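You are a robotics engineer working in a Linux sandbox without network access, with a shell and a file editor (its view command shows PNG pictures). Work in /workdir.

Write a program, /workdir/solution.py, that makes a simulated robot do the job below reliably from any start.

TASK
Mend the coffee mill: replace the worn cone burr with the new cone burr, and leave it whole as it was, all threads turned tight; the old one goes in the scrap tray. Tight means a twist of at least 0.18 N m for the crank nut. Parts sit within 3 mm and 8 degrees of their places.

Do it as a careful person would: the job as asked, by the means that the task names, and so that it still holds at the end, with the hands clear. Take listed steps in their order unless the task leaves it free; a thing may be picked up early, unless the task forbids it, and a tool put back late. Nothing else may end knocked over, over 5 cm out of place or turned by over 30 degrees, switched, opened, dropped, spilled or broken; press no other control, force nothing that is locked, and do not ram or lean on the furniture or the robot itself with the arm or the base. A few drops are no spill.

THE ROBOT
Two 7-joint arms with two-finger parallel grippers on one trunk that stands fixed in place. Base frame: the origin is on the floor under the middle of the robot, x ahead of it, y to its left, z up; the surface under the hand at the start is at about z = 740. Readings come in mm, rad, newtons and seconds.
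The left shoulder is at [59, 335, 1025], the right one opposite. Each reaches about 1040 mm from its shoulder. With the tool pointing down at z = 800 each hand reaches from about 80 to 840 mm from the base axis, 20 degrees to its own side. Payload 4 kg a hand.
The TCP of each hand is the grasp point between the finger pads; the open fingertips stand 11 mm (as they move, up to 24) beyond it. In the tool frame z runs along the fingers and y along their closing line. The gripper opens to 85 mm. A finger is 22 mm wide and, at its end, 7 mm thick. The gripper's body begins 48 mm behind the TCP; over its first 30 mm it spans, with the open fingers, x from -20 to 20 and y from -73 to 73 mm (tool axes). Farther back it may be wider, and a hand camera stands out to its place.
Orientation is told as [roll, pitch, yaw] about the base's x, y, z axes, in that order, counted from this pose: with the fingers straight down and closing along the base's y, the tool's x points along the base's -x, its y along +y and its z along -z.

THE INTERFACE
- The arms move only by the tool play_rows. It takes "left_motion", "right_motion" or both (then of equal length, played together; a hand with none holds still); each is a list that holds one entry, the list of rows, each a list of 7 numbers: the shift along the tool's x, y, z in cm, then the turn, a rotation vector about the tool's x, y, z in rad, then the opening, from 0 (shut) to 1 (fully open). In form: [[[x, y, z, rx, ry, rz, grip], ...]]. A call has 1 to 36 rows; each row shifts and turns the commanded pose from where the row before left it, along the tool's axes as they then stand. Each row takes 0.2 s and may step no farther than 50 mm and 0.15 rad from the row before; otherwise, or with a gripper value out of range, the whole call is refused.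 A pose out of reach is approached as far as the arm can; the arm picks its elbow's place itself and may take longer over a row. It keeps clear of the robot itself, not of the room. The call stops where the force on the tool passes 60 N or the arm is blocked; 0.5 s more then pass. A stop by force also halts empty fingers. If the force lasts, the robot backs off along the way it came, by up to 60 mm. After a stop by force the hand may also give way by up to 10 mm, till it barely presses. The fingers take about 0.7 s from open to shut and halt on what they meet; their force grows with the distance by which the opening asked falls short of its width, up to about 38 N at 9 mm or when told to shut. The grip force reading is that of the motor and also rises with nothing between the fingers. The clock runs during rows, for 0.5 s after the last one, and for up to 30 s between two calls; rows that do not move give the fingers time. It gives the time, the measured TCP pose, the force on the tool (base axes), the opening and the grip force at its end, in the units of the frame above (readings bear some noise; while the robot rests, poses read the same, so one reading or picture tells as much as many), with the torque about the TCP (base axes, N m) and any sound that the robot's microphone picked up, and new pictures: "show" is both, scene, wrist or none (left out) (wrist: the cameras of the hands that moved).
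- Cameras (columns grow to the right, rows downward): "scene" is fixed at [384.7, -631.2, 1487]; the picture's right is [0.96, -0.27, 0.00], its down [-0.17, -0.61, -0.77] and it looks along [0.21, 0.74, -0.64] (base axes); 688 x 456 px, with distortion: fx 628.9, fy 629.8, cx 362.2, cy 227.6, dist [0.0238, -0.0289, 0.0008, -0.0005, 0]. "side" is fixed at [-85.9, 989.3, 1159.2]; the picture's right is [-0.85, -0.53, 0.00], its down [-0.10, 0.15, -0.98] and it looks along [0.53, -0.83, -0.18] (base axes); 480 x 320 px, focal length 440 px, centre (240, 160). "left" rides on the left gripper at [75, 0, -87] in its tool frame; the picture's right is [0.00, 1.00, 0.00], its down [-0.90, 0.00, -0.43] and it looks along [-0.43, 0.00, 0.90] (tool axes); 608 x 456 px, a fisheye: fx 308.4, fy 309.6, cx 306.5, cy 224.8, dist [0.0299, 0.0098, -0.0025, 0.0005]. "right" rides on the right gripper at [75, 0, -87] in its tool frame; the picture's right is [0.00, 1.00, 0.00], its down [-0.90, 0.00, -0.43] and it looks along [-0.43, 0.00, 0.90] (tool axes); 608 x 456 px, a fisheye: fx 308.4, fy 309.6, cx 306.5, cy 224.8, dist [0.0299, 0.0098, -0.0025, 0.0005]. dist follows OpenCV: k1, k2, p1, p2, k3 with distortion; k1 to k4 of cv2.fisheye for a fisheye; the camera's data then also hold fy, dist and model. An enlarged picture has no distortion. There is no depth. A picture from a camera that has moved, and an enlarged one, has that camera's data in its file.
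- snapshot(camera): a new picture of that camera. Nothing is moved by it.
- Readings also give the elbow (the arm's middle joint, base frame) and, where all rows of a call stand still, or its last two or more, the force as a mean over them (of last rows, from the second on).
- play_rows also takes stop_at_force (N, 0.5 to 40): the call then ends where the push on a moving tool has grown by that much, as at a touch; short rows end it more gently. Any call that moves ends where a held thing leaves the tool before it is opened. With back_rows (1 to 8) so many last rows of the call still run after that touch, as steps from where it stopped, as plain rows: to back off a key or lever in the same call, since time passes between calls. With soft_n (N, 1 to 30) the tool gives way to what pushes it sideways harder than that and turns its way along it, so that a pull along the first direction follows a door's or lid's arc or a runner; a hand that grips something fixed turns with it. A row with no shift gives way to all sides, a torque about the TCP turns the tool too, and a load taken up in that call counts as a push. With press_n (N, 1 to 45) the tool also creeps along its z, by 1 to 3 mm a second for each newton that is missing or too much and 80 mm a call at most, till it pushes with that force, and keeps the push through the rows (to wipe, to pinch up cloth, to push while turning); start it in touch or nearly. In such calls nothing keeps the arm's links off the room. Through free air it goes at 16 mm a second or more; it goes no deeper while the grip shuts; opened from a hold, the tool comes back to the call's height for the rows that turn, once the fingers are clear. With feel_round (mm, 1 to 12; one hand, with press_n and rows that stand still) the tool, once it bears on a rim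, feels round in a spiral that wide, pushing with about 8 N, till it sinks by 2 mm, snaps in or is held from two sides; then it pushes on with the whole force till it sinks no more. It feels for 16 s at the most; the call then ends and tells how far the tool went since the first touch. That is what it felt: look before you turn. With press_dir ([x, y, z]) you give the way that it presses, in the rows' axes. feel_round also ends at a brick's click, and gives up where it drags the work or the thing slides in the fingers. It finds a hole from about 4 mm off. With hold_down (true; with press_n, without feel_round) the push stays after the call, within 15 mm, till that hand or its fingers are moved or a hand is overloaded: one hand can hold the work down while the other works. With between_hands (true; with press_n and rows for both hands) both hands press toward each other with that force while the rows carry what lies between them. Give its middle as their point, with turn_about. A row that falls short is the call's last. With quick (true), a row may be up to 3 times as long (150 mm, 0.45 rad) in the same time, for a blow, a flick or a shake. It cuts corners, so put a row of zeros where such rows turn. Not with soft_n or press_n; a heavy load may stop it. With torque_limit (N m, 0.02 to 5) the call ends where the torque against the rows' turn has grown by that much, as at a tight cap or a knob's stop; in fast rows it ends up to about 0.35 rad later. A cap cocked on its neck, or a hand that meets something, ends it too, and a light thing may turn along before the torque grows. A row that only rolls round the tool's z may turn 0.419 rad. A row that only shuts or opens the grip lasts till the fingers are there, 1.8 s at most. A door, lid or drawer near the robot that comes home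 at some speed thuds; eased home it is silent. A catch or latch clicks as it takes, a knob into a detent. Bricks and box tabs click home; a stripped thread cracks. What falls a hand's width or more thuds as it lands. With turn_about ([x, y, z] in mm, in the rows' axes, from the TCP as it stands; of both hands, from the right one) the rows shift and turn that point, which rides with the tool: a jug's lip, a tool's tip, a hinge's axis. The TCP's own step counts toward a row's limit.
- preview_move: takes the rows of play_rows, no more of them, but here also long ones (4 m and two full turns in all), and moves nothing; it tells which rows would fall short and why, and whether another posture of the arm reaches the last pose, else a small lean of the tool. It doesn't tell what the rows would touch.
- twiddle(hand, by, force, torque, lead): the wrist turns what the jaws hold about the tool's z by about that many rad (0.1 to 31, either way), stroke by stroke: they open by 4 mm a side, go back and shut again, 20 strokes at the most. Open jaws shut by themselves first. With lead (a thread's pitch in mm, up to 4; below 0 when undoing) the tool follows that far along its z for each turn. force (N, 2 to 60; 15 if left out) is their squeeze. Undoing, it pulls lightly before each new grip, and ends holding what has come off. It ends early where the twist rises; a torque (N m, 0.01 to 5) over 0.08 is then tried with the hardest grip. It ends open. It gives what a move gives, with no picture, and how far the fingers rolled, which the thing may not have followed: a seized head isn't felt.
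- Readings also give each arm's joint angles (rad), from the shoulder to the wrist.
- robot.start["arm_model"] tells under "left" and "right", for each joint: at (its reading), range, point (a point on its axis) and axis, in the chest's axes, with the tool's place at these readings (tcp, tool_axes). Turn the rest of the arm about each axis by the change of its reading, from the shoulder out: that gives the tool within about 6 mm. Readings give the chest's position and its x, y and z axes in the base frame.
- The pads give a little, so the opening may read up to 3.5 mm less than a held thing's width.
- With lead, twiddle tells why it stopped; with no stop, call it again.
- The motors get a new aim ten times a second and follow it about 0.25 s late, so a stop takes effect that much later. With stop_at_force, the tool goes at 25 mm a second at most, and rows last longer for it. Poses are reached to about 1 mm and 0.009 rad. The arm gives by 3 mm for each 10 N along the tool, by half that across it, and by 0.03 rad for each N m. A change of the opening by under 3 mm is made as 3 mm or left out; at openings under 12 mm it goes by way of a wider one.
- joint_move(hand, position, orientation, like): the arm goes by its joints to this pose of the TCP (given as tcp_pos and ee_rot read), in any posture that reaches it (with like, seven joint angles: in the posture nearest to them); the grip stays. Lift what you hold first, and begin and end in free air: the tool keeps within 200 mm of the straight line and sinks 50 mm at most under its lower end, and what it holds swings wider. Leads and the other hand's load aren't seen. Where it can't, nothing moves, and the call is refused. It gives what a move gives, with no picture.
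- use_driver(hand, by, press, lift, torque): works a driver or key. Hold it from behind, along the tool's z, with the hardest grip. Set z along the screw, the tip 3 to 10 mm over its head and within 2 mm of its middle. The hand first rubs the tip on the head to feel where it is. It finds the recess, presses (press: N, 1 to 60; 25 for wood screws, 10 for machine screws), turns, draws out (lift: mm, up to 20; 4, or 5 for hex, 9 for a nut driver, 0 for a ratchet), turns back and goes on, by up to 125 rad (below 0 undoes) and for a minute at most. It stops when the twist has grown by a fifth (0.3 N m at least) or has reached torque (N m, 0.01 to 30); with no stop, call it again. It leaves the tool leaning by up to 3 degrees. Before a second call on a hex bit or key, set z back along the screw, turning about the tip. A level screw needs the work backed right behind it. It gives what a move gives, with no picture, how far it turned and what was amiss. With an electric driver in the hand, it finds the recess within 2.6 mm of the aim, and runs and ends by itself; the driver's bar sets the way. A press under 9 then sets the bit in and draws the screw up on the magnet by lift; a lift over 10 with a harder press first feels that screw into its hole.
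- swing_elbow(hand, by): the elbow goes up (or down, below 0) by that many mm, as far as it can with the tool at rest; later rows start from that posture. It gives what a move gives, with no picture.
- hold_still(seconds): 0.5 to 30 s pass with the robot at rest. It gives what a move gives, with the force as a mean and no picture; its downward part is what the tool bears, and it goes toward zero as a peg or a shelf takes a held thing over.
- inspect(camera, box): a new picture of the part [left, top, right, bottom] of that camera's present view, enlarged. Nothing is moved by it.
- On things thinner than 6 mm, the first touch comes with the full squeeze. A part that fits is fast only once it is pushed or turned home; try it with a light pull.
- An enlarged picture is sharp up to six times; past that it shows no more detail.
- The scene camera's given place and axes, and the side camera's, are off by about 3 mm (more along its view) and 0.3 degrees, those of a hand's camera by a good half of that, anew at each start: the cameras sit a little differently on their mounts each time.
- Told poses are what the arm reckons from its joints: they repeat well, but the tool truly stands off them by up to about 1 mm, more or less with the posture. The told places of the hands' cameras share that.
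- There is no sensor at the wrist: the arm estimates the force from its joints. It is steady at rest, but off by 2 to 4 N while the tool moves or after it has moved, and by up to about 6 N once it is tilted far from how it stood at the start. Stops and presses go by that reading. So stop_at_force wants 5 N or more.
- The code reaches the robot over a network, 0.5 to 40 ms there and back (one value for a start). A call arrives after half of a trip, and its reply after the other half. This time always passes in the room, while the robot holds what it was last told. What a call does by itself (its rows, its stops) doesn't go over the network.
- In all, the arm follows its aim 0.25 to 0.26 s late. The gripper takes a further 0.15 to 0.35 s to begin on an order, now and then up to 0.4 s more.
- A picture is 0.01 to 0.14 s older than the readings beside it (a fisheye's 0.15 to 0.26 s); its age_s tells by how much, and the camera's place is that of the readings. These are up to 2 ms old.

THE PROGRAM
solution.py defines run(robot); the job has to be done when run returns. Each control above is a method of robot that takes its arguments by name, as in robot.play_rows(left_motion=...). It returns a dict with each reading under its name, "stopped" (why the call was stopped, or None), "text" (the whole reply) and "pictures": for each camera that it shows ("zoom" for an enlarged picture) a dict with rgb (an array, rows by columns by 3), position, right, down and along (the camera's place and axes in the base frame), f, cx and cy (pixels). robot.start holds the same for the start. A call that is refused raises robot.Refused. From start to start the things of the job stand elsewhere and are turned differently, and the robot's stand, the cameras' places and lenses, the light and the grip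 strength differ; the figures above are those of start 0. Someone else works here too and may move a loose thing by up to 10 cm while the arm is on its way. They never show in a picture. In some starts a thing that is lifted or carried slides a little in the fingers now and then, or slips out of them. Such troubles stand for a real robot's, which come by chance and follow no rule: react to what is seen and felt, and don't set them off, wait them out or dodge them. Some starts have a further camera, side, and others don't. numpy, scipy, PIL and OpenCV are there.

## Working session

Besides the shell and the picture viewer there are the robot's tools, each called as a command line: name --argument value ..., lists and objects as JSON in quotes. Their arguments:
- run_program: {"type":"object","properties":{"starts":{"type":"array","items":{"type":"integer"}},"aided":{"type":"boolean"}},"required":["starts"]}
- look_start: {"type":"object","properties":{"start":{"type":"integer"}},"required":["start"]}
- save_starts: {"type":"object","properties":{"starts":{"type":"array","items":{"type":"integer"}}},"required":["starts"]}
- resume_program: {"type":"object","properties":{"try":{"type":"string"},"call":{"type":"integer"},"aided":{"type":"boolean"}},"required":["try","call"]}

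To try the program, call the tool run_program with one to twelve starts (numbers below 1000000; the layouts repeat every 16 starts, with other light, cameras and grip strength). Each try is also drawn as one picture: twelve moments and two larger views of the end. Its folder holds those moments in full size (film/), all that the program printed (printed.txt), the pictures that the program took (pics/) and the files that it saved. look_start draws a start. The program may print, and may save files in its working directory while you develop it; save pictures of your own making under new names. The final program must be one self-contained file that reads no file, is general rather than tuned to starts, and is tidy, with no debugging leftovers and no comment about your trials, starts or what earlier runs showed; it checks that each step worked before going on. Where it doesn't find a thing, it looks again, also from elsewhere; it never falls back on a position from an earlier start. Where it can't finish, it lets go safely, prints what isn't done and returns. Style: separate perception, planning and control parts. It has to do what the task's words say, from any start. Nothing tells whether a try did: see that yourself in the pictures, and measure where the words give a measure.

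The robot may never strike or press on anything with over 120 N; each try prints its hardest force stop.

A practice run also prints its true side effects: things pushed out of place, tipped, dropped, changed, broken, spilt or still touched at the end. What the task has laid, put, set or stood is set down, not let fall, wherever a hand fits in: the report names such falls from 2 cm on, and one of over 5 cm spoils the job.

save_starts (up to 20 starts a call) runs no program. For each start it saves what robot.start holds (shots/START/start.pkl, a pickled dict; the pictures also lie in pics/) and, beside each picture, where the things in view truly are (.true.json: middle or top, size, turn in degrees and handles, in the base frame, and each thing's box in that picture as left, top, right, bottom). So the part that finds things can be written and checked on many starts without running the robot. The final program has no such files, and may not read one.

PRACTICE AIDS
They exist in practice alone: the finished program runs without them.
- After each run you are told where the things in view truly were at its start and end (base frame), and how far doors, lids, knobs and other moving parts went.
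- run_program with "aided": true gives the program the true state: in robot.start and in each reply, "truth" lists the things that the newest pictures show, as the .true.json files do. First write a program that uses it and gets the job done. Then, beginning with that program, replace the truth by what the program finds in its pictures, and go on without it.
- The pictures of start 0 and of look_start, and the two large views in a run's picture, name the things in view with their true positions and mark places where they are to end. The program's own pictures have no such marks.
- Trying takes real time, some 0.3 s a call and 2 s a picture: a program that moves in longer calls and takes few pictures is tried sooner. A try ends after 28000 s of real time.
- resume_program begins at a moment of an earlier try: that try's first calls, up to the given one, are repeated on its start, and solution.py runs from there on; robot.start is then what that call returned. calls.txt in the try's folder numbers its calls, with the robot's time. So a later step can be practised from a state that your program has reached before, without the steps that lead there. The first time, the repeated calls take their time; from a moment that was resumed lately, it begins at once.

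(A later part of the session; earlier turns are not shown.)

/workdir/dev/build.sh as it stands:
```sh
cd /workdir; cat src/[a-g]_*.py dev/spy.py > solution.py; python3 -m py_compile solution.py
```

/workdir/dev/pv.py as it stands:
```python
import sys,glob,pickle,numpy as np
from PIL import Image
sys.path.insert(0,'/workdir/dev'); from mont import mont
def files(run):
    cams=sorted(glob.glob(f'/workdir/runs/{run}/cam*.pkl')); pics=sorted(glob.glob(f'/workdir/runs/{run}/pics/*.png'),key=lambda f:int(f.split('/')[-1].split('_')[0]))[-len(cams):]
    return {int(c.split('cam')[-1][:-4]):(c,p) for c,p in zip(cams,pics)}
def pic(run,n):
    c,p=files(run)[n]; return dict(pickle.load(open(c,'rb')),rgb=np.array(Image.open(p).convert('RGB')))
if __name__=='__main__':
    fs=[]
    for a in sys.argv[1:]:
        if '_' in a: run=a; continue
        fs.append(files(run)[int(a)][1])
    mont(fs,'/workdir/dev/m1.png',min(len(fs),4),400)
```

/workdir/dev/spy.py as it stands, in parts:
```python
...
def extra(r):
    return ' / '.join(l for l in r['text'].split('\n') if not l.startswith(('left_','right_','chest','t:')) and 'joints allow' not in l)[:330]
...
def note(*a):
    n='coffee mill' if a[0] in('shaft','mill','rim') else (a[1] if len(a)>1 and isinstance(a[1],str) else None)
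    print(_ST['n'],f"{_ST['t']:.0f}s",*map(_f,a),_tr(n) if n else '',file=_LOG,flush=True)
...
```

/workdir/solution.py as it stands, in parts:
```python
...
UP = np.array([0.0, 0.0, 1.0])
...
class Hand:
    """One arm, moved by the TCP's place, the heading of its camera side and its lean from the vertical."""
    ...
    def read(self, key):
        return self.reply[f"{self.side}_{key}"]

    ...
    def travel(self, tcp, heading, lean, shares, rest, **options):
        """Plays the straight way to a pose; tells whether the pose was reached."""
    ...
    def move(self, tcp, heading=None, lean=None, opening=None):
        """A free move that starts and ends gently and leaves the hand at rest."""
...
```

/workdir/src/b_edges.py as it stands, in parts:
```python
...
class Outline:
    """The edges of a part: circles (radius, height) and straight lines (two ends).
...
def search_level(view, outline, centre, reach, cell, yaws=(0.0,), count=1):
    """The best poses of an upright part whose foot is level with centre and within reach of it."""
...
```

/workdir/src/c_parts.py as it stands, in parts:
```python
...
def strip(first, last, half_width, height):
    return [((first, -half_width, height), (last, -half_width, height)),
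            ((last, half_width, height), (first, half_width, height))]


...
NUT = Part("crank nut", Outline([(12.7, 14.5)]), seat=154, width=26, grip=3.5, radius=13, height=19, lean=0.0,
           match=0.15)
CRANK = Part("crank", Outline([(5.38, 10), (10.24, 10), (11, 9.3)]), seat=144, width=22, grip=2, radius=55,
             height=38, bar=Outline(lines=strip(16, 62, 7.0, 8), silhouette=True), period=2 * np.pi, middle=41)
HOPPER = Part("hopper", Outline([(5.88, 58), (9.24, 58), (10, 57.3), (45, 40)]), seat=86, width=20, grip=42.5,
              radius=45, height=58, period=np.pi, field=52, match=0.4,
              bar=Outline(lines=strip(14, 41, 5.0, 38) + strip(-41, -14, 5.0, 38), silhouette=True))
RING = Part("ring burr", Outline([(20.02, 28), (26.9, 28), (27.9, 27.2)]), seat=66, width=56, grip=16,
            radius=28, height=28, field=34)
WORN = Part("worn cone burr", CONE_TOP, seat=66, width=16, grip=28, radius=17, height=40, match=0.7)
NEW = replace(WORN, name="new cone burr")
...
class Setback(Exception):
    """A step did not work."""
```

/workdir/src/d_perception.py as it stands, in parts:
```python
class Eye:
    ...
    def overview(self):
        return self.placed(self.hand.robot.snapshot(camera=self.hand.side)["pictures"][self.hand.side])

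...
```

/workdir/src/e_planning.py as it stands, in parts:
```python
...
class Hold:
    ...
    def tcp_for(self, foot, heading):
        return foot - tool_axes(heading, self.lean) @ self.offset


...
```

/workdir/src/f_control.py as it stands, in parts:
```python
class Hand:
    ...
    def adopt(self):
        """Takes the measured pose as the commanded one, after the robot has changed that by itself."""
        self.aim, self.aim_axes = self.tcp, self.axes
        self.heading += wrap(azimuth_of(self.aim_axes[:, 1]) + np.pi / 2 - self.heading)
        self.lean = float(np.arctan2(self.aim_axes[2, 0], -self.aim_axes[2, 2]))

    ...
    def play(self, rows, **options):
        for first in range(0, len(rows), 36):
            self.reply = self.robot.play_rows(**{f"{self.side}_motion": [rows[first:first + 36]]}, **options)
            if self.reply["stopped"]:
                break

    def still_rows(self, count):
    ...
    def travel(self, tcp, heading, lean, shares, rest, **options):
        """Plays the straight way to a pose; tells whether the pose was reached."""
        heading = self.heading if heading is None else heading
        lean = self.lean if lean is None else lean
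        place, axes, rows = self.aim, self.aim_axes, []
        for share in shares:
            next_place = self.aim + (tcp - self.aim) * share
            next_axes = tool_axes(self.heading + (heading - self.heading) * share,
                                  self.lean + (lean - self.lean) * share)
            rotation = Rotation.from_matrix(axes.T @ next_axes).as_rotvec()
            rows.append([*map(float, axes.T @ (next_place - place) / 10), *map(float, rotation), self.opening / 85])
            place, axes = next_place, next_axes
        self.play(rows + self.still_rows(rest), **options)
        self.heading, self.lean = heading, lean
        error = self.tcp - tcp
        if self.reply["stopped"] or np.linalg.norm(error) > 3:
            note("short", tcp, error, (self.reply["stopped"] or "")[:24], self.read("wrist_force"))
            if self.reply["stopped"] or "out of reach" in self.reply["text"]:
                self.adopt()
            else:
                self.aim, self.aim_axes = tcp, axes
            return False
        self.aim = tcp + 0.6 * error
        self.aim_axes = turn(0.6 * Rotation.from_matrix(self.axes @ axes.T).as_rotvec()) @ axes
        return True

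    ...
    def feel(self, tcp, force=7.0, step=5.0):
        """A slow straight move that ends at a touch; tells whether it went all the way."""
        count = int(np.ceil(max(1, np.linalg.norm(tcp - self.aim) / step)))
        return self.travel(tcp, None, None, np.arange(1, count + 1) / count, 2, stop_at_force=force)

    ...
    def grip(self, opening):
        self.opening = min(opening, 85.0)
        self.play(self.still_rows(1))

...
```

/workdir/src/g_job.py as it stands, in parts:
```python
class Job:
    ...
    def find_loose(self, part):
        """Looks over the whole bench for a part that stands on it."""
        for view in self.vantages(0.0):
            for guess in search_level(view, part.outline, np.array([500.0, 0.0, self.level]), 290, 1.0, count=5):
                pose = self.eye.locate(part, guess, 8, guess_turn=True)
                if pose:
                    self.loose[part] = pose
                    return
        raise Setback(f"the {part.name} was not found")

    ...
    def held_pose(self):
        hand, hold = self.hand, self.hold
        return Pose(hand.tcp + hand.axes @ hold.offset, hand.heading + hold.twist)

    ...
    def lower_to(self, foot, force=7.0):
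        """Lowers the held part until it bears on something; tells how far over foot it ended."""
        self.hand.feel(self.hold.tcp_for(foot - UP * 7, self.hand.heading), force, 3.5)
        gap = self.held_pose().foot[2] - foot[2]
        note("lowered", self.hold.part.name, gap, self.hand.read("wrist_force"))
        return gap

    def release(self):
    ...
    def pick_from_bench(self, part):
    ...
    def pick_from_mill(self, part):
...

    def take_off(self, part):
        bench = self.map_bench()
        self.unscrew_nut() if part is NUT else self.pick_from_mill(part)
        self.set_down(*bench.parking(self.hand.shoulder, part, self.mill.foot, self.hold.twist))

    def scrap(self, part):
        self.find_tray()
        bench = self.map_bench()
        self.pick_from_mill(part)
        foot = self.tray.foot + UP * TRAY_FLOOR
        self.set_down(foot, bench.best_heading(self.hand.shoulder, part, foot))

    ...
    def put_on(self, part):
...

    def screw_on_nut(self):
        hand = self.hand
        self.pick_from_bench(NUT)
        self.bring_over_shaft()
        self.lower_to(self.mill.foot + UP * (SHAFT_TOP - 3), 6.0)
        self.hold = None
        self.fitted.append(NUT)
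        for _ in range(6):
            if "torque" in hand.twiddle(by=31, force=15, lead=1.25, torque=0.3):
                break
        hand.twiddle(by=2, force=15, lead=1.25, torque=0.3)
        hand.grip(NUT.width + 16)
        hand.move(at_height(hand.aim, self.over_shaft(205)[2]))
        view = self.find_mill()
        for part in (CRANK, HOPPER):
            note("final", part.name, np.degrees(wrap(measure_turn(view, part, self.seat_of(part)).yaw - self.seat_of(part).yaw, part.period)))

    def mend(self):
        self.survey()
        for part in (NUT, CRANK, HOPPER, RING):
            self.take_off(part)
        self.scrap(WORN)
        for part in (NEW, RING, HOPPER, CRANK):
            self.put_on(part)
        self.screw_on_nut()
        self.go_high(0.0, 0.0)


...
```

```bash
cd /workdir; cut -c1-200 runs/019_start0/log.txt | grep -v calib; echo; cut -c1-250 runs/019_start1/log.txt | tail -32
```

```text
9 21s mill [678.27 28.84 738.94] 18.27 0.89 0.71  <T 678 29 z740 y-72 t0>
9 21s turn crank 288.23 0.87 0.68  <T 691 -11 z884 y-72 t0>
9 21s turn hopper 108.21 0.42 0.33  <T 678 29 z826 y-72 t0>
11 25s tray [516.00 56.00 738.94] 0.96 2.86 
14 26s measure new cone burr [623.67 288.46 738.94] 0.78 0.46  <T 634 -106 z740 y164 t0>
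15 26s measure new cone burr [633.36 -104.84 738.94] 0.99 1.00  <T 634 -106 z740 y164 t0>
20 32s mill [678.34 28.81 738.86] 18.27 0.90 0.75  <T 678 29 z740 y-72 t0>
23 37s rim [678.32 28.52 738.94] 0.48  <T 678 29 z740 y-72 t0>
32 50s grip crank nut 25.30 37.40 [-0.32 -0.12 0.14]  <T 678 29 z894 y-72 t0>
33 91s twiddle [678.00 28.40 921.70] 38.40 0.10 fingers rolled: -6.283 / strokes: 4 
36 96s short [678.00 28.40 927.35] [0.00 0.10 -5.75] stopped in row 5 (left h [-0.40 -0.60 0.30] 
38 137s twiddle [678.10 28.10 923.70] 38.40 0.10 fingers rolled: -6.283 / strokes: 4 
41 142s short [678.00 28.40 928.60] [0.20 0.00 -6.10] stopped in row 5 (left h [0.90 0.40 -0.90] 
43 184s twiddle [678.30 28.10 923.70] 38.40 0.20 fingers rolled: -6.283 / strokes: 4 
46 188s short [678.00 28.40 929.85] [0.50 -0.10 -5.95] stopped in row 4 (left h [1.80 0.50 -0.20] 
48 230s twiddle [678.20 28.40 925.10] 38.40 0.10 fingers rolled: -6.283 / strokes: 4 
51 234s short [678.00 28.40 931.10] [0.10 0.00 -5.90] stopped in row 5 (left h [-1.90 -0.10 -0.50] 
53 276s twiddle [678.20 28.30 926.60] 38.40 0.00 fingers rolled: -6.283 / strokes: 4 
56 280s short [678.00 28.40 932.35] [0.20 -0.10 -5.25] stopped in row 5 (left h [0.60 0.60 -0.20] 
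58 322s twiddle [678.20 28.20 928.90] 38.40 0.00 fingers rolled: -6.283 / strokes: 4 
64 330s measure crank nut [663.18 35.64 946.03] 0.63 0.47  <T 664 36 z948 y-72 t0>
64 330s hold crank nut [-1.74 -0.24 0.00]  <T 664 36 z948 y-72 t0>
64 330s parking crank nut [550.00 -68.00 738.94] -0.60 83.80  <T 664 36 z948 y-72 t0>
67 337s short [551.45 -68.71 760.10] [-0.65 0.51 6.10] stopped in row 10 (left  [0.20 -0.80 0.40] 
67 337s lowered crank nut -0.91 [0.20 -0.80 0.40]  <T 664 36 z948 y-72 t0>
70 340s measure crank nut [550.54 -67.87 738.94] 0.87 0.41  <T 550 -68 z740 y-80 t0>
76 349s mill [678.22 28.69 739.08] 18.24 0.90 0.78  <T 678 29 z740 y-72 t0>
76 349s turn crank 288.40 0.83 0.64  <T 691 -13 z871 y-72 t9>
79 353s shaft [678.29 28.44 738.94] 0.97 1.00  <T 678 29 z740 y-72 t0>
82 358s grip crank 21.80 37.60 [-0.10 0.20 -0.07]  <T 691 -13 z871 y-72 t9>
85 361s measure crank [678.33 28.86 915.94] 0.82 0.91  <T 690 -11 z915 y-72 t2>
86 361s turn crank -71.76 0.90 0.66  <T 690 -11 z915 y-72 t2>
86 361s hold crank [-1.05 -0.32 2.75]  <T 690 -11 z915 y-72 t2>
86 361s parking crank [418.00 -68.00 738.94] -1.00 141.74  <T 690 -11 z915 y-72 t2>
89 369s short [413.30 -60.07 755.38] [0.50 -1.03 8.72] stopped in row 9 (left h [3.30 0.40 1.80] 
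89 369s lowered crank 1.73 [3.30 0.40 1.80]  <T 690 -11 z915 y-72 t2>
92 372s measure crank [418.96 -68.88 738.94] 0.89 0.99  <T 432 -108 z740 y-71 t0>
93 372s turn crank -71.57 0.92 0.61  <T 432 -108 z740 y-71 t0>
99 383s mill [678.40 29.03 739.36] 18.25 0.95 0.83  <T 678 29 z740 y-72 t0>
99 383s turn hopper 108.33 0.83 0.51  <T 678 29 z826 y-72 t0>
101 385s shaft [678.22 28.16 738.94] 0.98 1.00  <T 678 29 z740 y-72 t0>
104 390s grip hopper 19.20 37.60 [0.22 -0.10 0.54]  <T 678 29 z826 y-72 t0>
106 394s measure hopper [677.78 28.36 912.84] 0.70 0.56  <T 677 29 z915 y-72 t0>
107 394s turn hopper 107.77 0.45 0.32  <T 677 29 z915 y-72 t0>
107 394s hold hopper [0.05 -0.12 -0.80]  <T 677 29 z915 y-72 t0>
107 394s parking hopper [430.00 -272.00 738.94] -1.00 194.81  <T 677 29 z915 y-72 t0>
110 404s short [427.10 -267.26 801.42] [0.10 -0.54 6.18] stopped in row 11 (left  [1.20 1.00 1.40] 
110 404s lowered hopper -0.78 [1.20 1.00 1.40]  <T 677 29 z915 y-72 t0>
113 406s measure hopper [430.25 -272.64 738.94] 0.76 0.73  <T 430 -272 z740 y-103 t0>
114 406s turn hopper 77.30 0.75 0.46  <T 430 -272 z740 y-103 t0>
120 417s mill [678.20 28.83 739.37] 18.24 0.95 0.85  <T 678 29 z740 y-72 t0>
122 419s shaft [678.44 28.16 738.94] 0.95 1.00  <T 678 29 z740 y-72 t0>
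125 424s grip ring burr 56.00 37.60 [0.69 -0.31 0.50]  <T 678 29 z806 y-72 t0>
127 430s measure ring burr [677.66 28.51 914.11] 0.85 0.98  <T 677 29 z914 y-72 t0>
127 430s hold ring burr [-0.28 -0.25 0.87]  <T 677 29 z914 y-72 t0>
127 430s parking ring burr [286.00 -104.00 738.94] -1.40 218.32  <T 677 29 z914 y-72 t0>
130 438s short [285.90 -101.97 769.43] [-0.20 -0.63 7.77] stopped in row 9 (left h [2.10 -0.80 -0.70] 
130 438s lowered ring burr 0.78 [2.10 -0.80 -0.70]  <T 677 29 z914 y-72 t0>
133 441s measure ring burr [286.14 -105.13 738.94] 0.90 0.69  <T 286 -104 z740 y-126 t0>
136 448s tray [516.00 56.00 738.94] 0.95 2.92 
141 454s mill [678.22 28.83 738.83] 18.25 0.96 0.97  <T 678 29 z740 y-72 t0>
143 456s shaft [678.28 28.25 738.94] 0.94 1.00  <T 678 29 z740 y-72 t0>
146 461s grip worn cone burr 16.00 37.80 [0.34 0.17 0.72]  <T 678 29 z806 y-72 t0>
148 466s measure worn cone burr [678.20 28.58 914.42] 0.62 0.84  <T 678 29 z914 y-72 t1>
148 466s hold worn cone burr [-0.18 0.00 1.32]  <T 678 29 z914 y-72 t1>
151 473s short [510.86 59.14 789.04] [0.54 -0.64 8.36] stopped in row 9 (left h [2.20 1.80 -0.60] 
151 473s lowered worn cone burr 1.38 [2.20 1.80 -0.60]  <T 678 29 z914 y-72 t1>
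154 476s measure worn cone burr [516.03 55.61 742.94] 0.78 0.92  <T 516 56 z744 y-77 t0>
160 486s measure new cone burr [633.78 -106.18 738.94] 1.00 1.00  <T 634 -106 z740 y164 t0>
164 492s grip new cone burr 15.70 38.00 [-0.04 0.13 -0.28]  <T 634 -106 z740 y164 t0>
168 498s shaft [678.85 28.27 738.94] 0.88 0.92  <T 678 29 z740 y-72 t0>
169 498s measure new cone burr [650.34 41.75 913.10] 0.91 1.00  <T 650 42 z912 y164 t0>
169 498s hold new cone burr [0.06 -0.22 1.64]  <T 650 42 z912 y164 t0>
172 504s short [673.30 31.27 849.74] [0.20 -0.27 72.16] stopped in row 14 (left  [1.90 1.50 -1.20] 
172 504s lowered new cone burr 65.16 [1.90 1.50 -1.20]  <T 650 42 z912 y164 t0>
172 504s end 

22 49s measure new cone burr [514.81 -56.81 739.82] 1.00 0.96  <T 514 -56 z740 y49 t0>
27 55s mill [679.10 -30.54 740.06] 35.28 0.88 0.55  <T 678 -29 z740 y-145 t0>
30 60s rim [678.55 -30.00 739.82] 0.74  <T 678 -29 z740 y-145 t0>
35 68s grip crank nut 25.60 35.10 [0.05 0.00 0.65]  <T 678 -29 z894 y-145 t0>
36 109s twiddle [678.30 -30.40 922.40] 38.70 0.10 fingers rolled: -6.283 / strokes: 4 
39 113s short [678.60 -30.00 928.75] [-0.30 -0.30 -6.25] stopped in row 5 (right  [-1.10 -1.10 -1.30] 
41 155s twiddle [678.40 -30.10 923.90] 38.70 0.10 fingers rolled: -6.283 / strokes: 4 
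44 159s short [678.60 -30.00 930.00] [-0.40 0.00 -5.90] stopped in row 5 (right  [-1.60 -0.10 -1.10] 
46 201s twiddle [678.50 -30.00 925.60] 38.40 0.10 fingers rolled: -6.283 / strokes: 4 
49 206s short [678.60 -30.00 931.25] [0.00 0.00 -5.65] stopped in row 5 (right  [-2.10 -0.90 -1.30] 
51 248s twiddle [678.50 -30.00 927.60] 38.40 0.10 fingers rolled: -6.283 / strokes: 4 
54 252s short [678.60 -30.00 932.50] [-0.40 -0.30 -5.70] stopped in row 5 (right  [-1.00 -0.70 -0.40] 
56 294s twiddle [678.30 -29.90 928.40] 38.40 0.00 fingers rolled: -6.283 / strokes: 4 
59 299s short [678.60 -30.00 933.75] [-0.30 -0.10 -5.95] stopped in row 5 (right  [-1.40 -0.20 0.00] 
61 338s twiddle [678.50 -30.30 933.70] 25.20 35.10 fingers rolled: -6.283 / strokes: 4 / stopped: it has come off its thread and is still held 
64 341s measure crank nut [664.10 -38.05 946.82] 0.57 0.33  <T 665 -37 z948 y-139 t1>
64 341s hold crank nut [-0.85 -0.18 0.00]  <T 665 -37 z948 y-139 t1>
64 341s parking crank nut [550.00 -140.00 739.82] 0.40 84.65  <T 665 -37 z948 y-139 t1>
67 348s short [550.70 -139.51 761.50] [0.80 1.01 6.00] stopped in row 10 (right [-0.30 -0.30 0.80] 
67 348s lowered crank nut -1.01 [-0.30 -0.30 0.80]  <T 665 -37 z948 y-139 t1>
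70 351s measure crank nut [551.45 -138.63 739.82] 0.89 0.37  <T 551 -138 z740 y-142 t0>
76 360s mill [678.98 -30.62 739.41] 35.36 0.88 0.56  <T 678 -29 z740 y-145 t0>
76 360s turn crank 215.07 0.90 0.39  <T 643 -55 z871 y-145 t9>
78 363s shaft [678.80 -30.47 739.82] 0.98 1.00  <T 678 -29 z740 y-145 t0>
81 367s grip crank 21.60 35.50 [-0.01 0.47 -0.26]  <T 643 -55 z871 y-145 t9>
84 371s measure crank [678.80 -30.83 914.83] 0.69 0.75  <T 645 -56 z905 y-142 t6>
85 371s turn crank -141.16 0.71 0.41  <T 645 -56 z905 y-142 t6>
85 371s hold crank [0.25 -0.28 0.75]  <T 645 -56 z905 y-142 t6>
85 371s parking crank [382.00 40.00 739.82] 0.60 161.20  <T 645 -56 z905 y-142 t6>
87 376s text stopped in row 8 (right hand): the held thing left the tool; the commanded pose is now the measured one 
87 376s short [380.49 39.30 788.90] [-0.39 -0.50 0.70] stopped in row 8 (right  [0.20 -1.00 -0.60] 
87 376s end 
```

View /workdir/runs/019_start0/film.png

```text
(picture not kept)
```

```bash
cd /workdir && sed -n 78,90p runs/019_start1/calls.txt | cut -c1-200; cat > dev/x1.py <<'EOF'

def run(robot):
    side='left' if robot.start['left_opening']<80 else 'right'
    h=Hand(robot,side); h.opening=0
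    def st(tag):
        r=robot.snapshot(camera=side); T={t['name']:t for t in r['truth']}
        t=T.get('mill crank')
        print(tag,r.get('t'),h.read('tcp_pos'),h.read('opening'),t and (t['centre'],t['foot_top_z'],t['tilt'],t['yaw']),h.reply['stopped'])
    st('a')
    for i in range(3):
        h.reply=robot.hold_still(seconds=8); st('still')
    p=h.tcp
    for i in range(3):
        h.move(p+[-80,0,30]); h.move(p); st('moved')
EOF
cat src/[a-g]_*.py dev/spy.py dev/x1.py > solution.py; python3 dev/pv.py 019_start1 84 85 019_start0 85 86; cat dev/lay.py
```

```text
78 362.6 s inspect
79 364.0 s play_rows
80 366.1 s play_rows
81 367.3 s play_rows
82 368.6 s play_rows
83 370.8 s play_rows
84 370.8 s inspect
85 370.9 s inspect
86 374.3 s play_rows
87 376.5 s play_rows
import pickle,json,numpy as np
def layout(s):
    d=pickle.load(open(f'/workdir/shots/{s}/start.pkl','rb'))
    th={}
    for c in d['pictures']:
        for t in json.load(open(f'/workdir/shots/{s}/pics/000_{c}.true.json'))['things']: th.setdefault(t['name'],t)
    return d,th
if __name__=='__main__':
  for s in range(16):
    d,th=layout(s)
    g=lambda n:(np.round(th[n].get('centre',th[n].get('top'))[:2]).astype(int).tolist(),th[n].get('yaw')) if n in th else None
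    print(s,'mill',g('coffee mill'),'crank',g('mill crank')[1],'burr',g('cone burr')[0],'tray',g('scrap tray'),'L',np.round(d['left_tcp_pos']).astype(int),'R',np.round(d['right_tcp_pos']).astype(int))
  for n,t in th.items(): print(n,t.get('centre',t.get('top')),t['size'],t.get('foot_top_z'))
  print(list(d)); print(d['arm_model']['left'])
```

resume_program --try "runs/019_start0" --call 86 --aided true

```text
start 0: the program ran to its end; ended at 398 s after 16 calls; force stops 0; side effects: cm crank is still touched; picture: runs/020_start0/film.png
truly, at the start (base frame, mm): coffee mill middle [678.0, 29.0, 822.0], turned -72.0 degrees; cone burr middle [634.0, -106.0, 760.0], turned 164.0 degrees; ring burr middle [678.0, 29.0, 820.0], turned -72.0 degrees; mill hopper middle [678.0, 29.0, 855.0], turned -72.0 degrees; mill crank middle [691.0, -11.0, 903.0], turned -72.0 degrees; crank nut middle [678.0, 29.0, 903.0], turned -72.0 degrees; worn cone burr middle [678.0, 29.0, 826.0], turned -72.0 degrees; scrap tray top [516.0, 54.0, 744.0], turned -90.0 degrees; valve needle middle [611.0, 231.0, 798.0], turned -90.0 degrees; tower shelf middle [421.0, 324.0, 760.0], turned -90.0 degrees; upper post middle [611.0, 278.0, 811.0], turned -90.0 degrees; piston seal middle [531.0, -221.0, 744.0], turned -90.0 degrees; dome nut middle [341.0, 284.0, 749.0], turned -90.0 degrees; tower shelf middle [511.0, 324.0, 760.0], turned -90.0 degrees; upper post middle [611.0, 324.0, 811.0], turned -90.0 degrees; shelf rest middle [466.0, 324.0, 747.0], turned -90.0 degrees
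truly, at the end (base frame, mm): coffee mill middle [678.0, 29.0, 822.0], turned -72.0 degrees; cone burr middle [634.0, -106.0, 760.0], turned 164.0 degrees; ring burr middle [678.0, 29.0, 820.0], turned -72.0 degrees; mill hopper middle [678.0, 29.0, 855.0], turned -72.0 degrees; mill crank middle [690.0, -11.0, 935.0], turned -72.0 degrees; crank nut middle [550.0, -68.0, 749.0], turned -80.0 degrees; worn cone burr middle [678.0, 29.0, 826.0], turned -72.0 degrees; scrap tray top [516.0, 54.0, 744.0], turned -90.0 degrees; valve needle middle [611.0, 231.0, 798.0], turned -90.0 degrees; scrap tray middle [516.0, 54.0, 750.0], turned -90.0 degrees; mill leaflet middle [892.0, -66.0, 873.0], turned -90.0 degrees; upper post middle [611.0, 278.0, 811.0], turned -90.0 degrees; piston middle [716.0, -221.0, 804.0], turned -90.0 degrees; upper post middle [611.0, 324.0, 811.0], turned -90.0 degrees; peg board middle [611.0, 324.0, 757.0], turned -90.0 degrees; spacer ring middle [621.0, -221.0, 744.0], turned -90.0 degrees
a None [673.6, 36.9, 939.4] 21.8 ([690.0, -11.0, 935.0], [915.0, 955.0], 2, -72.0) None
still None [673.5, 36.9, 939.3] 21.8 ([690.0, -11.0, 935.0], [915.0, 954.0], 2, -72.0) None
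still None [673.5, 36.9, 939.3] 21.8 ([690.0, -11.0, 935.0], [915.0, 954.0], 2, -72.0) None
still None [673.5, 36.9, 939.3] 21.8 ([690.0, -11.0, 934.0], [914.0, 954.0], 2, -72.0) None
moved None [673.7, 37.0, 938.9] 21.8 ([690.0, -11.0, 934.0], [914.0, 954.0], 2, -72.0) None
moved None [673.8, 37.0, 939.2] 21.1 ([690.0, -11.0, 934.0], [915.0, 954.0], 2, -72.0) None
moved None [673.8, 37.1, 939.7] 21.1 ([690.0, -11.0, 935.0], [915.0, 955.0], 2, -72.0) None
```

View /workdir/dev/m1.png

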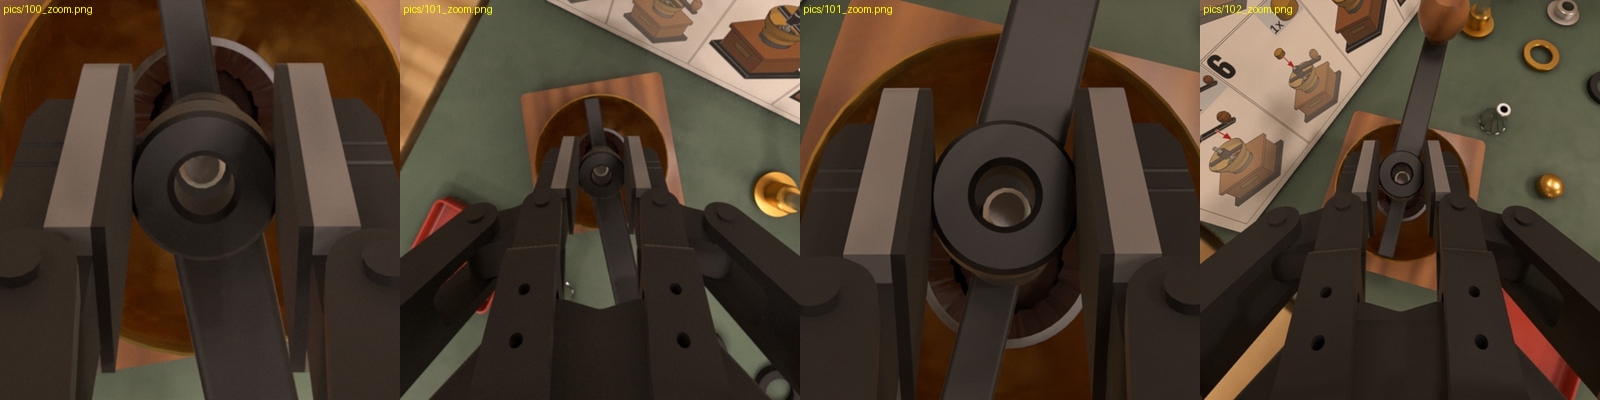

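```bash
cd /workdir && cat > dev/x1.py <<'EOF'

def run(robot):
    side='left'
    h=Hand(robot,side); h.opening=0
    def st(tag):
        r=robot.snapshot(camera=side); T={t['name']:t for t in r['truth']}
        t=T.get('cone burr')
        print(tag,h.read('tcp_pos'),h.read('wrist_force'),h.read('wrist_torque'),h.read('opening'),t and (t['centre'],t['foot_top_z'],t['tilt'],t['yaw']),(h.reply['stopped'] or '')[:20])
    p=h.tcp
    for i in range(3):
        h.move(p+UP*38); st('up')
        for k in range(12):
            h.travel(h.aim-UP*8,None,None,[.5,1],0,stop_at_force=30)
            print(np.round(h.tcp-p,1),h.read('wrist_force'))
        break
    robot.inspect(camera='scene',box=[380,180,500,330])
EOF
cat src/[a-g]_*.py dev/spy.py dev/x1.py > solution.py; python3 dev/pv.py 019_start0 141 143 168 169
```

```text
(no output)
```

resume_program --try "runs/019_start0" --call 172 --aided true

```text
start 0: the program ran to its end; ended at 516 s after 15 calls; force stops 0; side effects: cm cone is still touched; picture: runs/021_start0/film.png
truly, at the start (base frame, mm): coffee mill middle [678.0, 29.0, 822.0], turned -72.0 degrees; cone burr middle [634.0, -106.0, 760.0], turned 164.0 degrees; ring burr middle [678.0, 29.0, 820.0], turned -72.0 degrees; mill hopper middle [678.0, 29.0, 855.0], turned -72.0 degrees; mill crank middle [691.0, -11.0, 903.0], turned -72.0 degrees; crank nut middle [678.0, 29.0, 903.0], turned -72.0 degrees; worn cone burr middle [678.0, 29.0, 826.0], turned -72.0 degrees; scrap tray top [516.0, 54.0, 744.0], turned -90.0 degrees; valve needle middle [611.0, 231.0, 798.0], turned -90.0 degrees; tower shelf middle [421.0, 324.0, 760.0], turned -90.0 degrees; upper post middle [611.0, 278.0, 811.0], turned -90.0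 degrees; piston seal middle [531.0, -221.0, 744.0], turned -90.0 degrees; dome nut middle [341.0, 284.0, 749.0], turned -90.0 degrees; tower shelf middle [511.0, 324.0, 760.0], turned -90.0 degrees; upper post middle [611.0, 324.0, 811.0], turned -90.0 degrees; shelf rest middle [466.0, 324.0, 747.0], turned -90.0 degrees
truly, at the end (base frame, mm): coffee mill middle [678.0, 29.0, 822.0], turned -72.0 degrees; cone burr middle [678.0, 28.0, 832.0], turned 173.0 degrees; ring burr middle [286.0, -104.0, 754.0], turned -126.0 degrees; mill hopper middle [430.0, -272.0, 769.0], turned -103.0 degrees; mill crank middle [432.0, -108.0, 759.0], turned -71.0 degrees; crank nut middle [550.0, -68.0, 749.0], turned -80.0 degrees; worn cone burr middle [516.0, 56.0, 764.0], turned -77.0 degrees; scrap tray top [516.0, 54.0, 744.0], turned -90.0 degrees; scrap tray middle [516.0, 54.0, 750.0], turned -90.0 degrees; valve needle middle [611.0, 231.0, 798.0], turned -90.0 degrees; mill leaflet middle [892.0, -66.0, 873.0], turned -90.0 degrees; upper post middle [611.0, 278.0, 811.0], turned -90.0 degrees; piston middle [716.0, -221.0, 804.0], turned -90.0 degrees; spacer ring middle [621.0, -221.0, 744.0], turned -90.0 degrees; peg board middle [611.0, 324.0, 757.0], turned -90.0 degrees; upper post middle [611.0, 324.0, 811.0], turned -90.0 degrees
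up [673.5, 30.6, 960.4] [2.0, 0.3, -1.1] [-0.14, 0.44, -0.22] 15.7 ([678.0, 28.0, 928.0], [907.0, 948.0], 1, 167.0) 
[-0.1 -0.6 30.2] [0.9, -0.4, -0.3]
[-0.7 -0.5 22.8] [1.2, -0.1, -1.3]
[-0.1 -0.3 14.8] [1.4, 1.7, -1.2]
[ 0.1 -0.5  6.1] [1.9, 1.5, -1.3]
[-0.1  0.  -2.6] [1.4, 0.5, -1.2]
[ 0.1 -0.3 -9.5] [1.3, 0.5, -0.7]
[ -0.1  -0.3 -18.1] [2.9, 1.5, -0.6]
[  0.3  -0.6 -25.8] [2.2, 1.5, -0.8]
[  0.   -0.3 -34.1] [2.6, 1.0, -0.6]
[  0.1  -0.5 -41.9] [1.5, 0.0, -0.4]
[ -0.1  -0.7 -49.8] [1.1, 0.6, -1.3]
[  0.2  -0.5 -57.4] [-0.7, 0.0, -1.0]
```

View /workdir/dev/m1.png

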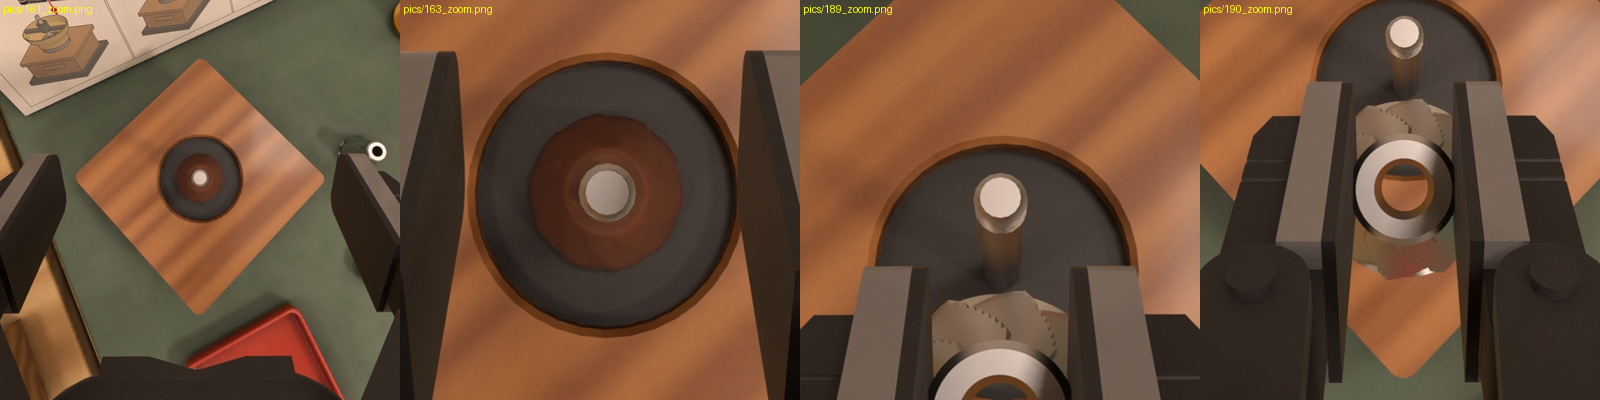

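```bash
cd /workdir && python3 - <<'EOF'
def sub(f,a,b,n=1):
    s=open(f).read(); assert a in s,(f,a); open(f,'w').write(s.replace(a,b,n))
g='src/g_job.py'
sub(g,'''        self.hand.feel(self.hold.tcp_for(foot - UP * 7, self.hand.heading), force, 3.5)
        gap = self.held_pose().foot[2] - foot[2]
        note("lowered", self.hold.part.name, gap, self.hand.read("wrist_force"))
        return gap
''','''        gap = np.inf
        for _ in range(8):
            self.hand.feel(self.hold.tcp_for(foot - UP * 7, self.hand.heading), force, 3.5)
            before, gap = gap, self.held_pose().foot[2] - foot[2]
            note("lowered", self.hold.part.name, gap, self.hand.read("wrist_force"))
            if gap < 2.5 or before - gap < 1.5:
                break
        return gap
''')
sub(g,'''        for part in (NUT, CRANK, HOPPER, RING):
            self.take_off(part)
        self.scrap(WORN)
        for part in (NEW, RING, HOPPER, CRANK):
            self.put_on(part)
        self.screw_on_nut()
''','''        for part in (NUT, CRANK, HOPPER, RING):
            self.persist(self.take_off, part)
        self.persist(self.scrap, WORN)
        for part in (NEW, RING, HOPPER, CRANK):
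            self.persist(self.put_on, part)
        self.persist(self.screw_on, NUT)
''')
sub(g,"def screw_on_nut(self):","def screw_on(self, part):")
sub(g,'''    def mend(self):''','''    def persist(self, step, part):
        for _ in range(4):
            try:
                return step(part)
            except Setback as setback:
                note("setback", part.name, str(setback))
                if self.hold and self.hand.read("opening") > 5 and "left the tool" not in str(setback):
                    raise
                self.hold = None
                self.hand.grip(60)
                self.eye.overview()
                note("after", part.name)
                if part not in self.fitted:
                    self.find_loose(part)
        raise Setback(f"the {part.name} gave too much trouble")

    def mend(self):''')
sub(g,'''    def take_off(self, part):
''','''    def take_off(self, part):
        if part not in self.fitted:
            return
''')
sub(g,'''        self.pick_from_mill(part)
        foot = self.tray''','''        self.pick_from_mill(part) if part in self.fitted else self.pick_from_bench(part)
        foot = self.tray''')
sub(g,'''count=5):
                pose = self.eye''','''count=5):
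                pose = self.eye''')
sub(g,'''            for guess in search_level(view, part.outline, np.array([500.0, 0.0, self.level]), 290, 1.0, count=5):''','''            outline, yaws = (CRANK_WHOLE, np.arange(0, 2 * np.pi, 0.05)) if part is CRANK else (part.outline, (0.0,))
            for guess in search_level(view, outline, np.array([500.0, 0.0, self.level]), 290, 1.0 + (part is CRANK), yaws, 5):''')
sub('src/c_parts.py',"SHAFT = ","CRANK_WHOLE = Outline([(10.6, 9)], strip(16, 66, 7.0, 6))\nSHAFT = ")
f='src/f_control.py'
sub(f,'''            note("short", tcp, error, (self.reply["stopped"] or "")[:24], self.read("wrist_force"))
''','''            if "as much as was asked" not in (self.reply["stopped"] or ""): note("short", tcp, error, extra(self.reply)[:90], self.read("wrist_force"))
''')
sub(f,'''            if self.reply["stopped"]:
                break
''','''            if "left the tool" in (self.reply["stopped"] or ""):
                self.adopt()
                raise Setback("a part left the tool")
            if self.reply["stopped"]:
                break
''')
EOF
sh dev/build.sh
```

```text
(no output)
```

run_program --starts '[0,1,2,3]' --aided true

```text
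start 0: the program ran to its end; ended at 612 s after 225 calls; force stops 0; side effects: cm hopper is still touched; picture: runs/022_start0/film.png
truly, at the start (base frame, mm): coffee mill middle [678.0, 29.0, 822.0], turned -72.0 degrees; cone burr middle [634.0, -106.0, 760.0], turned 164.0 degrees; ring burr middle [678.0, 29.0, 820.0], turned -72.0 degrees; mill hopper middle [678.0, 29.0, 855.0], turned -72.0 degrees; mill crank middle [691.0, -11.0, 903.0], turned -72.0 degrees; crank nut middle [678.0, 29.0, 903.0], turned -72.0 degrees; worn cone burr middle [678.0, 29.0, 826.0], turned -72.0 degrees; scrap tray top [516.0, 54.0, 744.0], turned -90.0 degrees; valve needle middle [611.0, 231.0, 798.0], turned -90.0 degrees; tower shelf middle [421.0, 324.0, 760.0], turned -90.0 degrees; upper post middle [611.0, 278.0, 811.0], turned -90.0 degrees; piston seal middle [531.0, -221.0, 744.0], turned -90.0 degrees; dome nut middle [341.0, 284.0, 749.0], turned -90.0 degrees; tower shelf middle [511.0, 324.0, 760.0], turned -90.0 degrees; upper post middle [611.0, 324.0, 811.0], turned -90.0 degrees; shelf rest middle [466.0, 324.0, 747.0], turned -90.0 degrees
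truly, at the end (base frame, mm): coffee mill middle [678.0, 29.0, 822.0], turned -72.0 degrees; cone burr middle [678.0, 28.0, 826.0], turned 166.0 degrees; ring burr middle [679.0, 29.0, 820.0], turned -73.0 degrees; mill hopper middle [626.0, 56.0, 941.0], turned -72.0 degrees; mill crank middle [432.0, -108.0, 759.0], turned -71.0 degrees; crank nut middle [551.0, -69.0, 749.0], turned -81.0 degrees; worn cone burr middle [516.0, 57.0, 764.0], turned -77.0 degrees; scrap tray top [516.0, 54.0, 744.0], turned -90.0 degrees; valve needle middle [611.0, 231.0, 798.0], turned -90.0 degrees; scrap tray middle [516.0, 54.0, 750.0], turned -90.0 degrees; upper post middle [611.0, 278.0, 811.0], turned -90.0 degrees; upper post middle [611.0, 324.0, 811.0], turned -90.0 degrees; mill leaflet middle [892.0, -66.0, 873.0], turned -90.0 degrees; peg board middle [611.0, 324.0, 757.0], turned -90.0 degrees; lower post middle [611.0, 370.0, 818.0], turned -90.0 degrees; piston middle [716.0, -221.0, 804.0], turned -90.0 degrees
Not done: the shaft is not where it was

start 1: the program ran to its end; ended at 571 s after 226 calls; force stops 0; side effects: none; picture: runs/022_start1/film.png
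truly, at the start (base frame, mm): coffee mill middle [678.0, -29.0, 822.0], turned -145.0 degrees; cone burr middle [514.0, -56.0, 760.0], turned 49.0 degrees; ring burr middle [678.0, -29.0, 820.0], turned -145.0 degrees; mill hopper middle [678.0, -29.0, 855.0], turned -145.0 degrees; mill crank middle [644.0, -54.0, 903.0], turned -145.0 degrees; crank nut middle [678.0, -29.0, 903.0], turned -145.0 degrees; worn cone burr middle [678.0, -29.0, 826.0], turned -145.0 degrees; scrap tray top [516.0, 54.0, 744.0], turned -90.0 degrees; valve needle middle [611.0, 231.0, 798.0], turned -90.0 degrees; upper post middle [611.0, 278.0, 811.0], turned -90.0 degrees; tower shelf middle [421.0, 324.0, 760.0], turned -90.0 degrees; dome nut middle [341.0, 284.0, 749.0], turned -90.0 degrees; upper post middle [611.0, 324.0, 811.0], turned -90.0 degrees; tower shelf middle [511.0, 324.0, 760.0], turned -90.0 degrees; shelf rest middle [466.0, 324.0, 747.0], turned -90.0 degrees; scrap tray middle [516.0, 54.0, 750.0], turned -90.0 degrees
truly, at the end (base frame, mm): coffee mill middle [678.0, -29.0, 822.0], turned -145.0 degrees; cone burr middle [678.0, -30.0, 826.0], turned 47.0 degrees; ring burr middle [486.0, -387.0, 754.0], turned -127.0 degrees; mill hopper middle [429.0, -164.0, 769.0], turned 167.0 degrees; mill crank middle [353.0, 12.0, 759.0], turned -133.0 degrees; crank nut middle [551.0, -138.0, 749.0], turned -143.0 degrees; worn cone burr middle [518.0, 55.0, 764.0], turned -130.0 degrees; scrap tray top [516.0, 54.0, 744.0], turned -90.0 degrees; valve needle middle [611.0, 231.0, 798.0], turned -90.0 degrees; upper post middle [611.0, 278.0, 811.0], turned -90.0 degrees; scrap tray middle [516.0, 54.0, 750.0], turned -90.0 degrees; upper post middle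 [611.0, 324.0, 811.0], turned -90.0 degrees; tower shelf middle [511.0, 324.0, 760.0], turned -90.0 degrees; tower shelf middle [421.0, 324.0, 760.0], turned -90.0 degrees; shelf rest middle [466.0, 324.0, 747.0], turned -90.0 degrees; lower post middle [611.0, 370.0, 818.0], turned -90.0 degrees
Not done: the ring burr was not found

start 2: the program ran to its end; ended at 542 s after 150 calls; force stops 0; side effects: cm worn is still touched; picture: runs/022_start2/film.png
truly, at the start (base frame, mm): coffee mill middle [641.0, 39.0, 822.0], turned -69.0 degrees; cone burr middle [500.0, -150.0, 760.0], turned 129.0 degrees; ring burr middle [641.0, 39.0, 820.0], turned -69.0 degrees; mill hopper middle [641.0, 39.0, 855.0], turned -69.0 degrees; mill crank middle [656.0, 0.0, 903.0], turned -69.0 degrees; crank nut middle [641.0, 39.0, 903.0], turned -69.0 degrees; worn cone burr middle [641.0, 39.0, 826.0], turned -69.0 degrees; scrap tray top [485.0, -6.0, 744.0], turned 98.0 degrees; valve needle middle [611.0, 231.0, 798.0], turned -90.0 degrees; piston seal middle [531.0, -221.0, 744.0], turned -90.0 degrees; upper post middle [611.0, 278.0, 811.0], turned -90.0 degrees; tower shelf middle [421.0, 324.0, 760.0], turned -90.0 degrees; dome nut middle [341.0, 284.0, 749.0], turned -90.0 degrees; scrap tray middle [485.0, -6.0, 750.0], turned 98.0 degrees; piston seal middle [531.0, -306.0, 744.0], turned -90.0 degrees; upper post middle [611.0, 324.0, 811.0], turned -90.0 degrees
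truly, at the end (base frame, mm): coffee mill middle [641.0, 39.0, 822.0], turned -69.0 degrees; cone burr middle [500.0, -150.0, 760.0], turned 129.0 degrees; ring burr middle [334.0, 4.0, 754.0], turned -134.0 degrees; mill hopper middle [431.0, -284.0, 769.0], turned -99.0 degrees; mill crank middle [376.0, -134.0, 759.0], turned -83.0 degrees; crank nut middle [575.0, -104.0, 749.0], turned 82.0 degrees; worn cone burr middle [640.0, 40.0, 934.0], turned -69.0 degrees; scrap tray top [485.0, -6.0, 744.0], turned 98.0 degrees; valve needle middle [611.0, 231.0, 798.0], turned -90.0 degrees; scrap tray middle [485.0, -6.0, 750.0], turned 98.0 degrees; upper post middle [611.0, 278.0, 811.0], turned -90.0 degrees; mill leaflet middle [876.0, -72.0, 873.0], turned -86.0 degrees; upper post middle [611.0, 324.0, 811.0], turned -90.0 degrees; peg board middle [611.0, 324.0, 757.0], turned -90.0 degrees; piston middle [716.0, -221.0, 804.0], turned -90.0 degrees; spacer ring middle [621.0, -221.0, 744.0], turned -90.0 degrees
Not done: the worn cone burr has shifted in the fingers

start 3: the program ran to its end; ended at 421 s after 122 calls; force stops 0; side effects: cm ring is still touched; picture: runs/022_start3/film.png
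truly, at the start (base frame, mm): coffee mill middle [674.0, 25.0, 822.0], turned -48.0 degrees; cone burr middle [606.0, 173.0, 760.0], turned 102.0 degrees; ring burr middle [674.0, 25.0, 820.0], turned -48.0 degrees; mill hopper middle [674.0, 25.0, 855.0], turned -48.0 degrees; mill crank middle [702.0, -6.0, 903.0], turned -48.0 degrees; crank nut middle [674.0, 25.0, 903.0], turned -48.0 degrees; worn cone burr middle [674.0, 25.0, 826.0], turned -48.0 degrees; scrap tray top [441.0, 35.0, 744.0], turned -90.0 degrees; valve needle middle [611.0, 331.0, 798.0], turned -90.0 degrees; piston seal middle [531.0, -121.0, 744.0], turned -90.0 degrees; piston seal middle [531.0, -206.0, 744.0], turned -90.0 degrees; scrap tray middle [441.0, 35.0, 750.0], turned -90.0 degrees; upper post middle [611.0, 378.0, 811.0], turned -90.0 degrees; dome nut middle [341.0, 384.0, 749.0], turned -90.0 degrees; spacer ring middle [621.0, -121.0, 744.0], turned -90.0 degrees; tower shelf middle [421.0, 424.0, 760.0], turned -90.0 degrees
truly, at the end (base frame, mm): coffee mill middle [674.0, 25.0, 822.0], turned -48.0 degrees; cone burr middle [606.0, 173.0, 760.0], turned 102.0 degrees; ring burr middle [322.0, -44.0, 805.0], turned -43.0 degrees; mill hopper middle [455.0, -320.0, 769.0], turned -77.0 degrees; mill crank middle [419.0, -155.0, 759.0], turned -71.0 degrees; crank nut middle [514.0, 148.0, 749.0], turned -38.0 degrees; worn cone burr middle [674.0, 25.0, 826.0], turned -48.0 degrees; scrap tray top [441.0, 35.0, 744.0], turned -90.0 degrees; scrap tray middle [441.0, 35.0, 750.0], turned -90.0 degrees; piston seal middle [531.0, -121.0, 744.0], turned -90.0 degrees; piston seal middle [531.0, -206.0, 744.0], turned -90.0 degrees; spacer ring middle [621.0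, -121.0, 744.0], turned -90.0 degrees; piston collar middle [621.0, -206.0, 748.0], turned -90.0 degrees; piston middle [716.0, -121.0, 804.0], turned -90.0 degrees; cylinder liner middle [716.0, -211.0, 772.0], turned -90.0 degrees; dome nut middle [341.0, 384.0, 749.0], turned -90.0 degrees
Not done: a move was stopped: stopped in row 6 (left hand): the arm was blocked; the commanded pose is now the measured one
```

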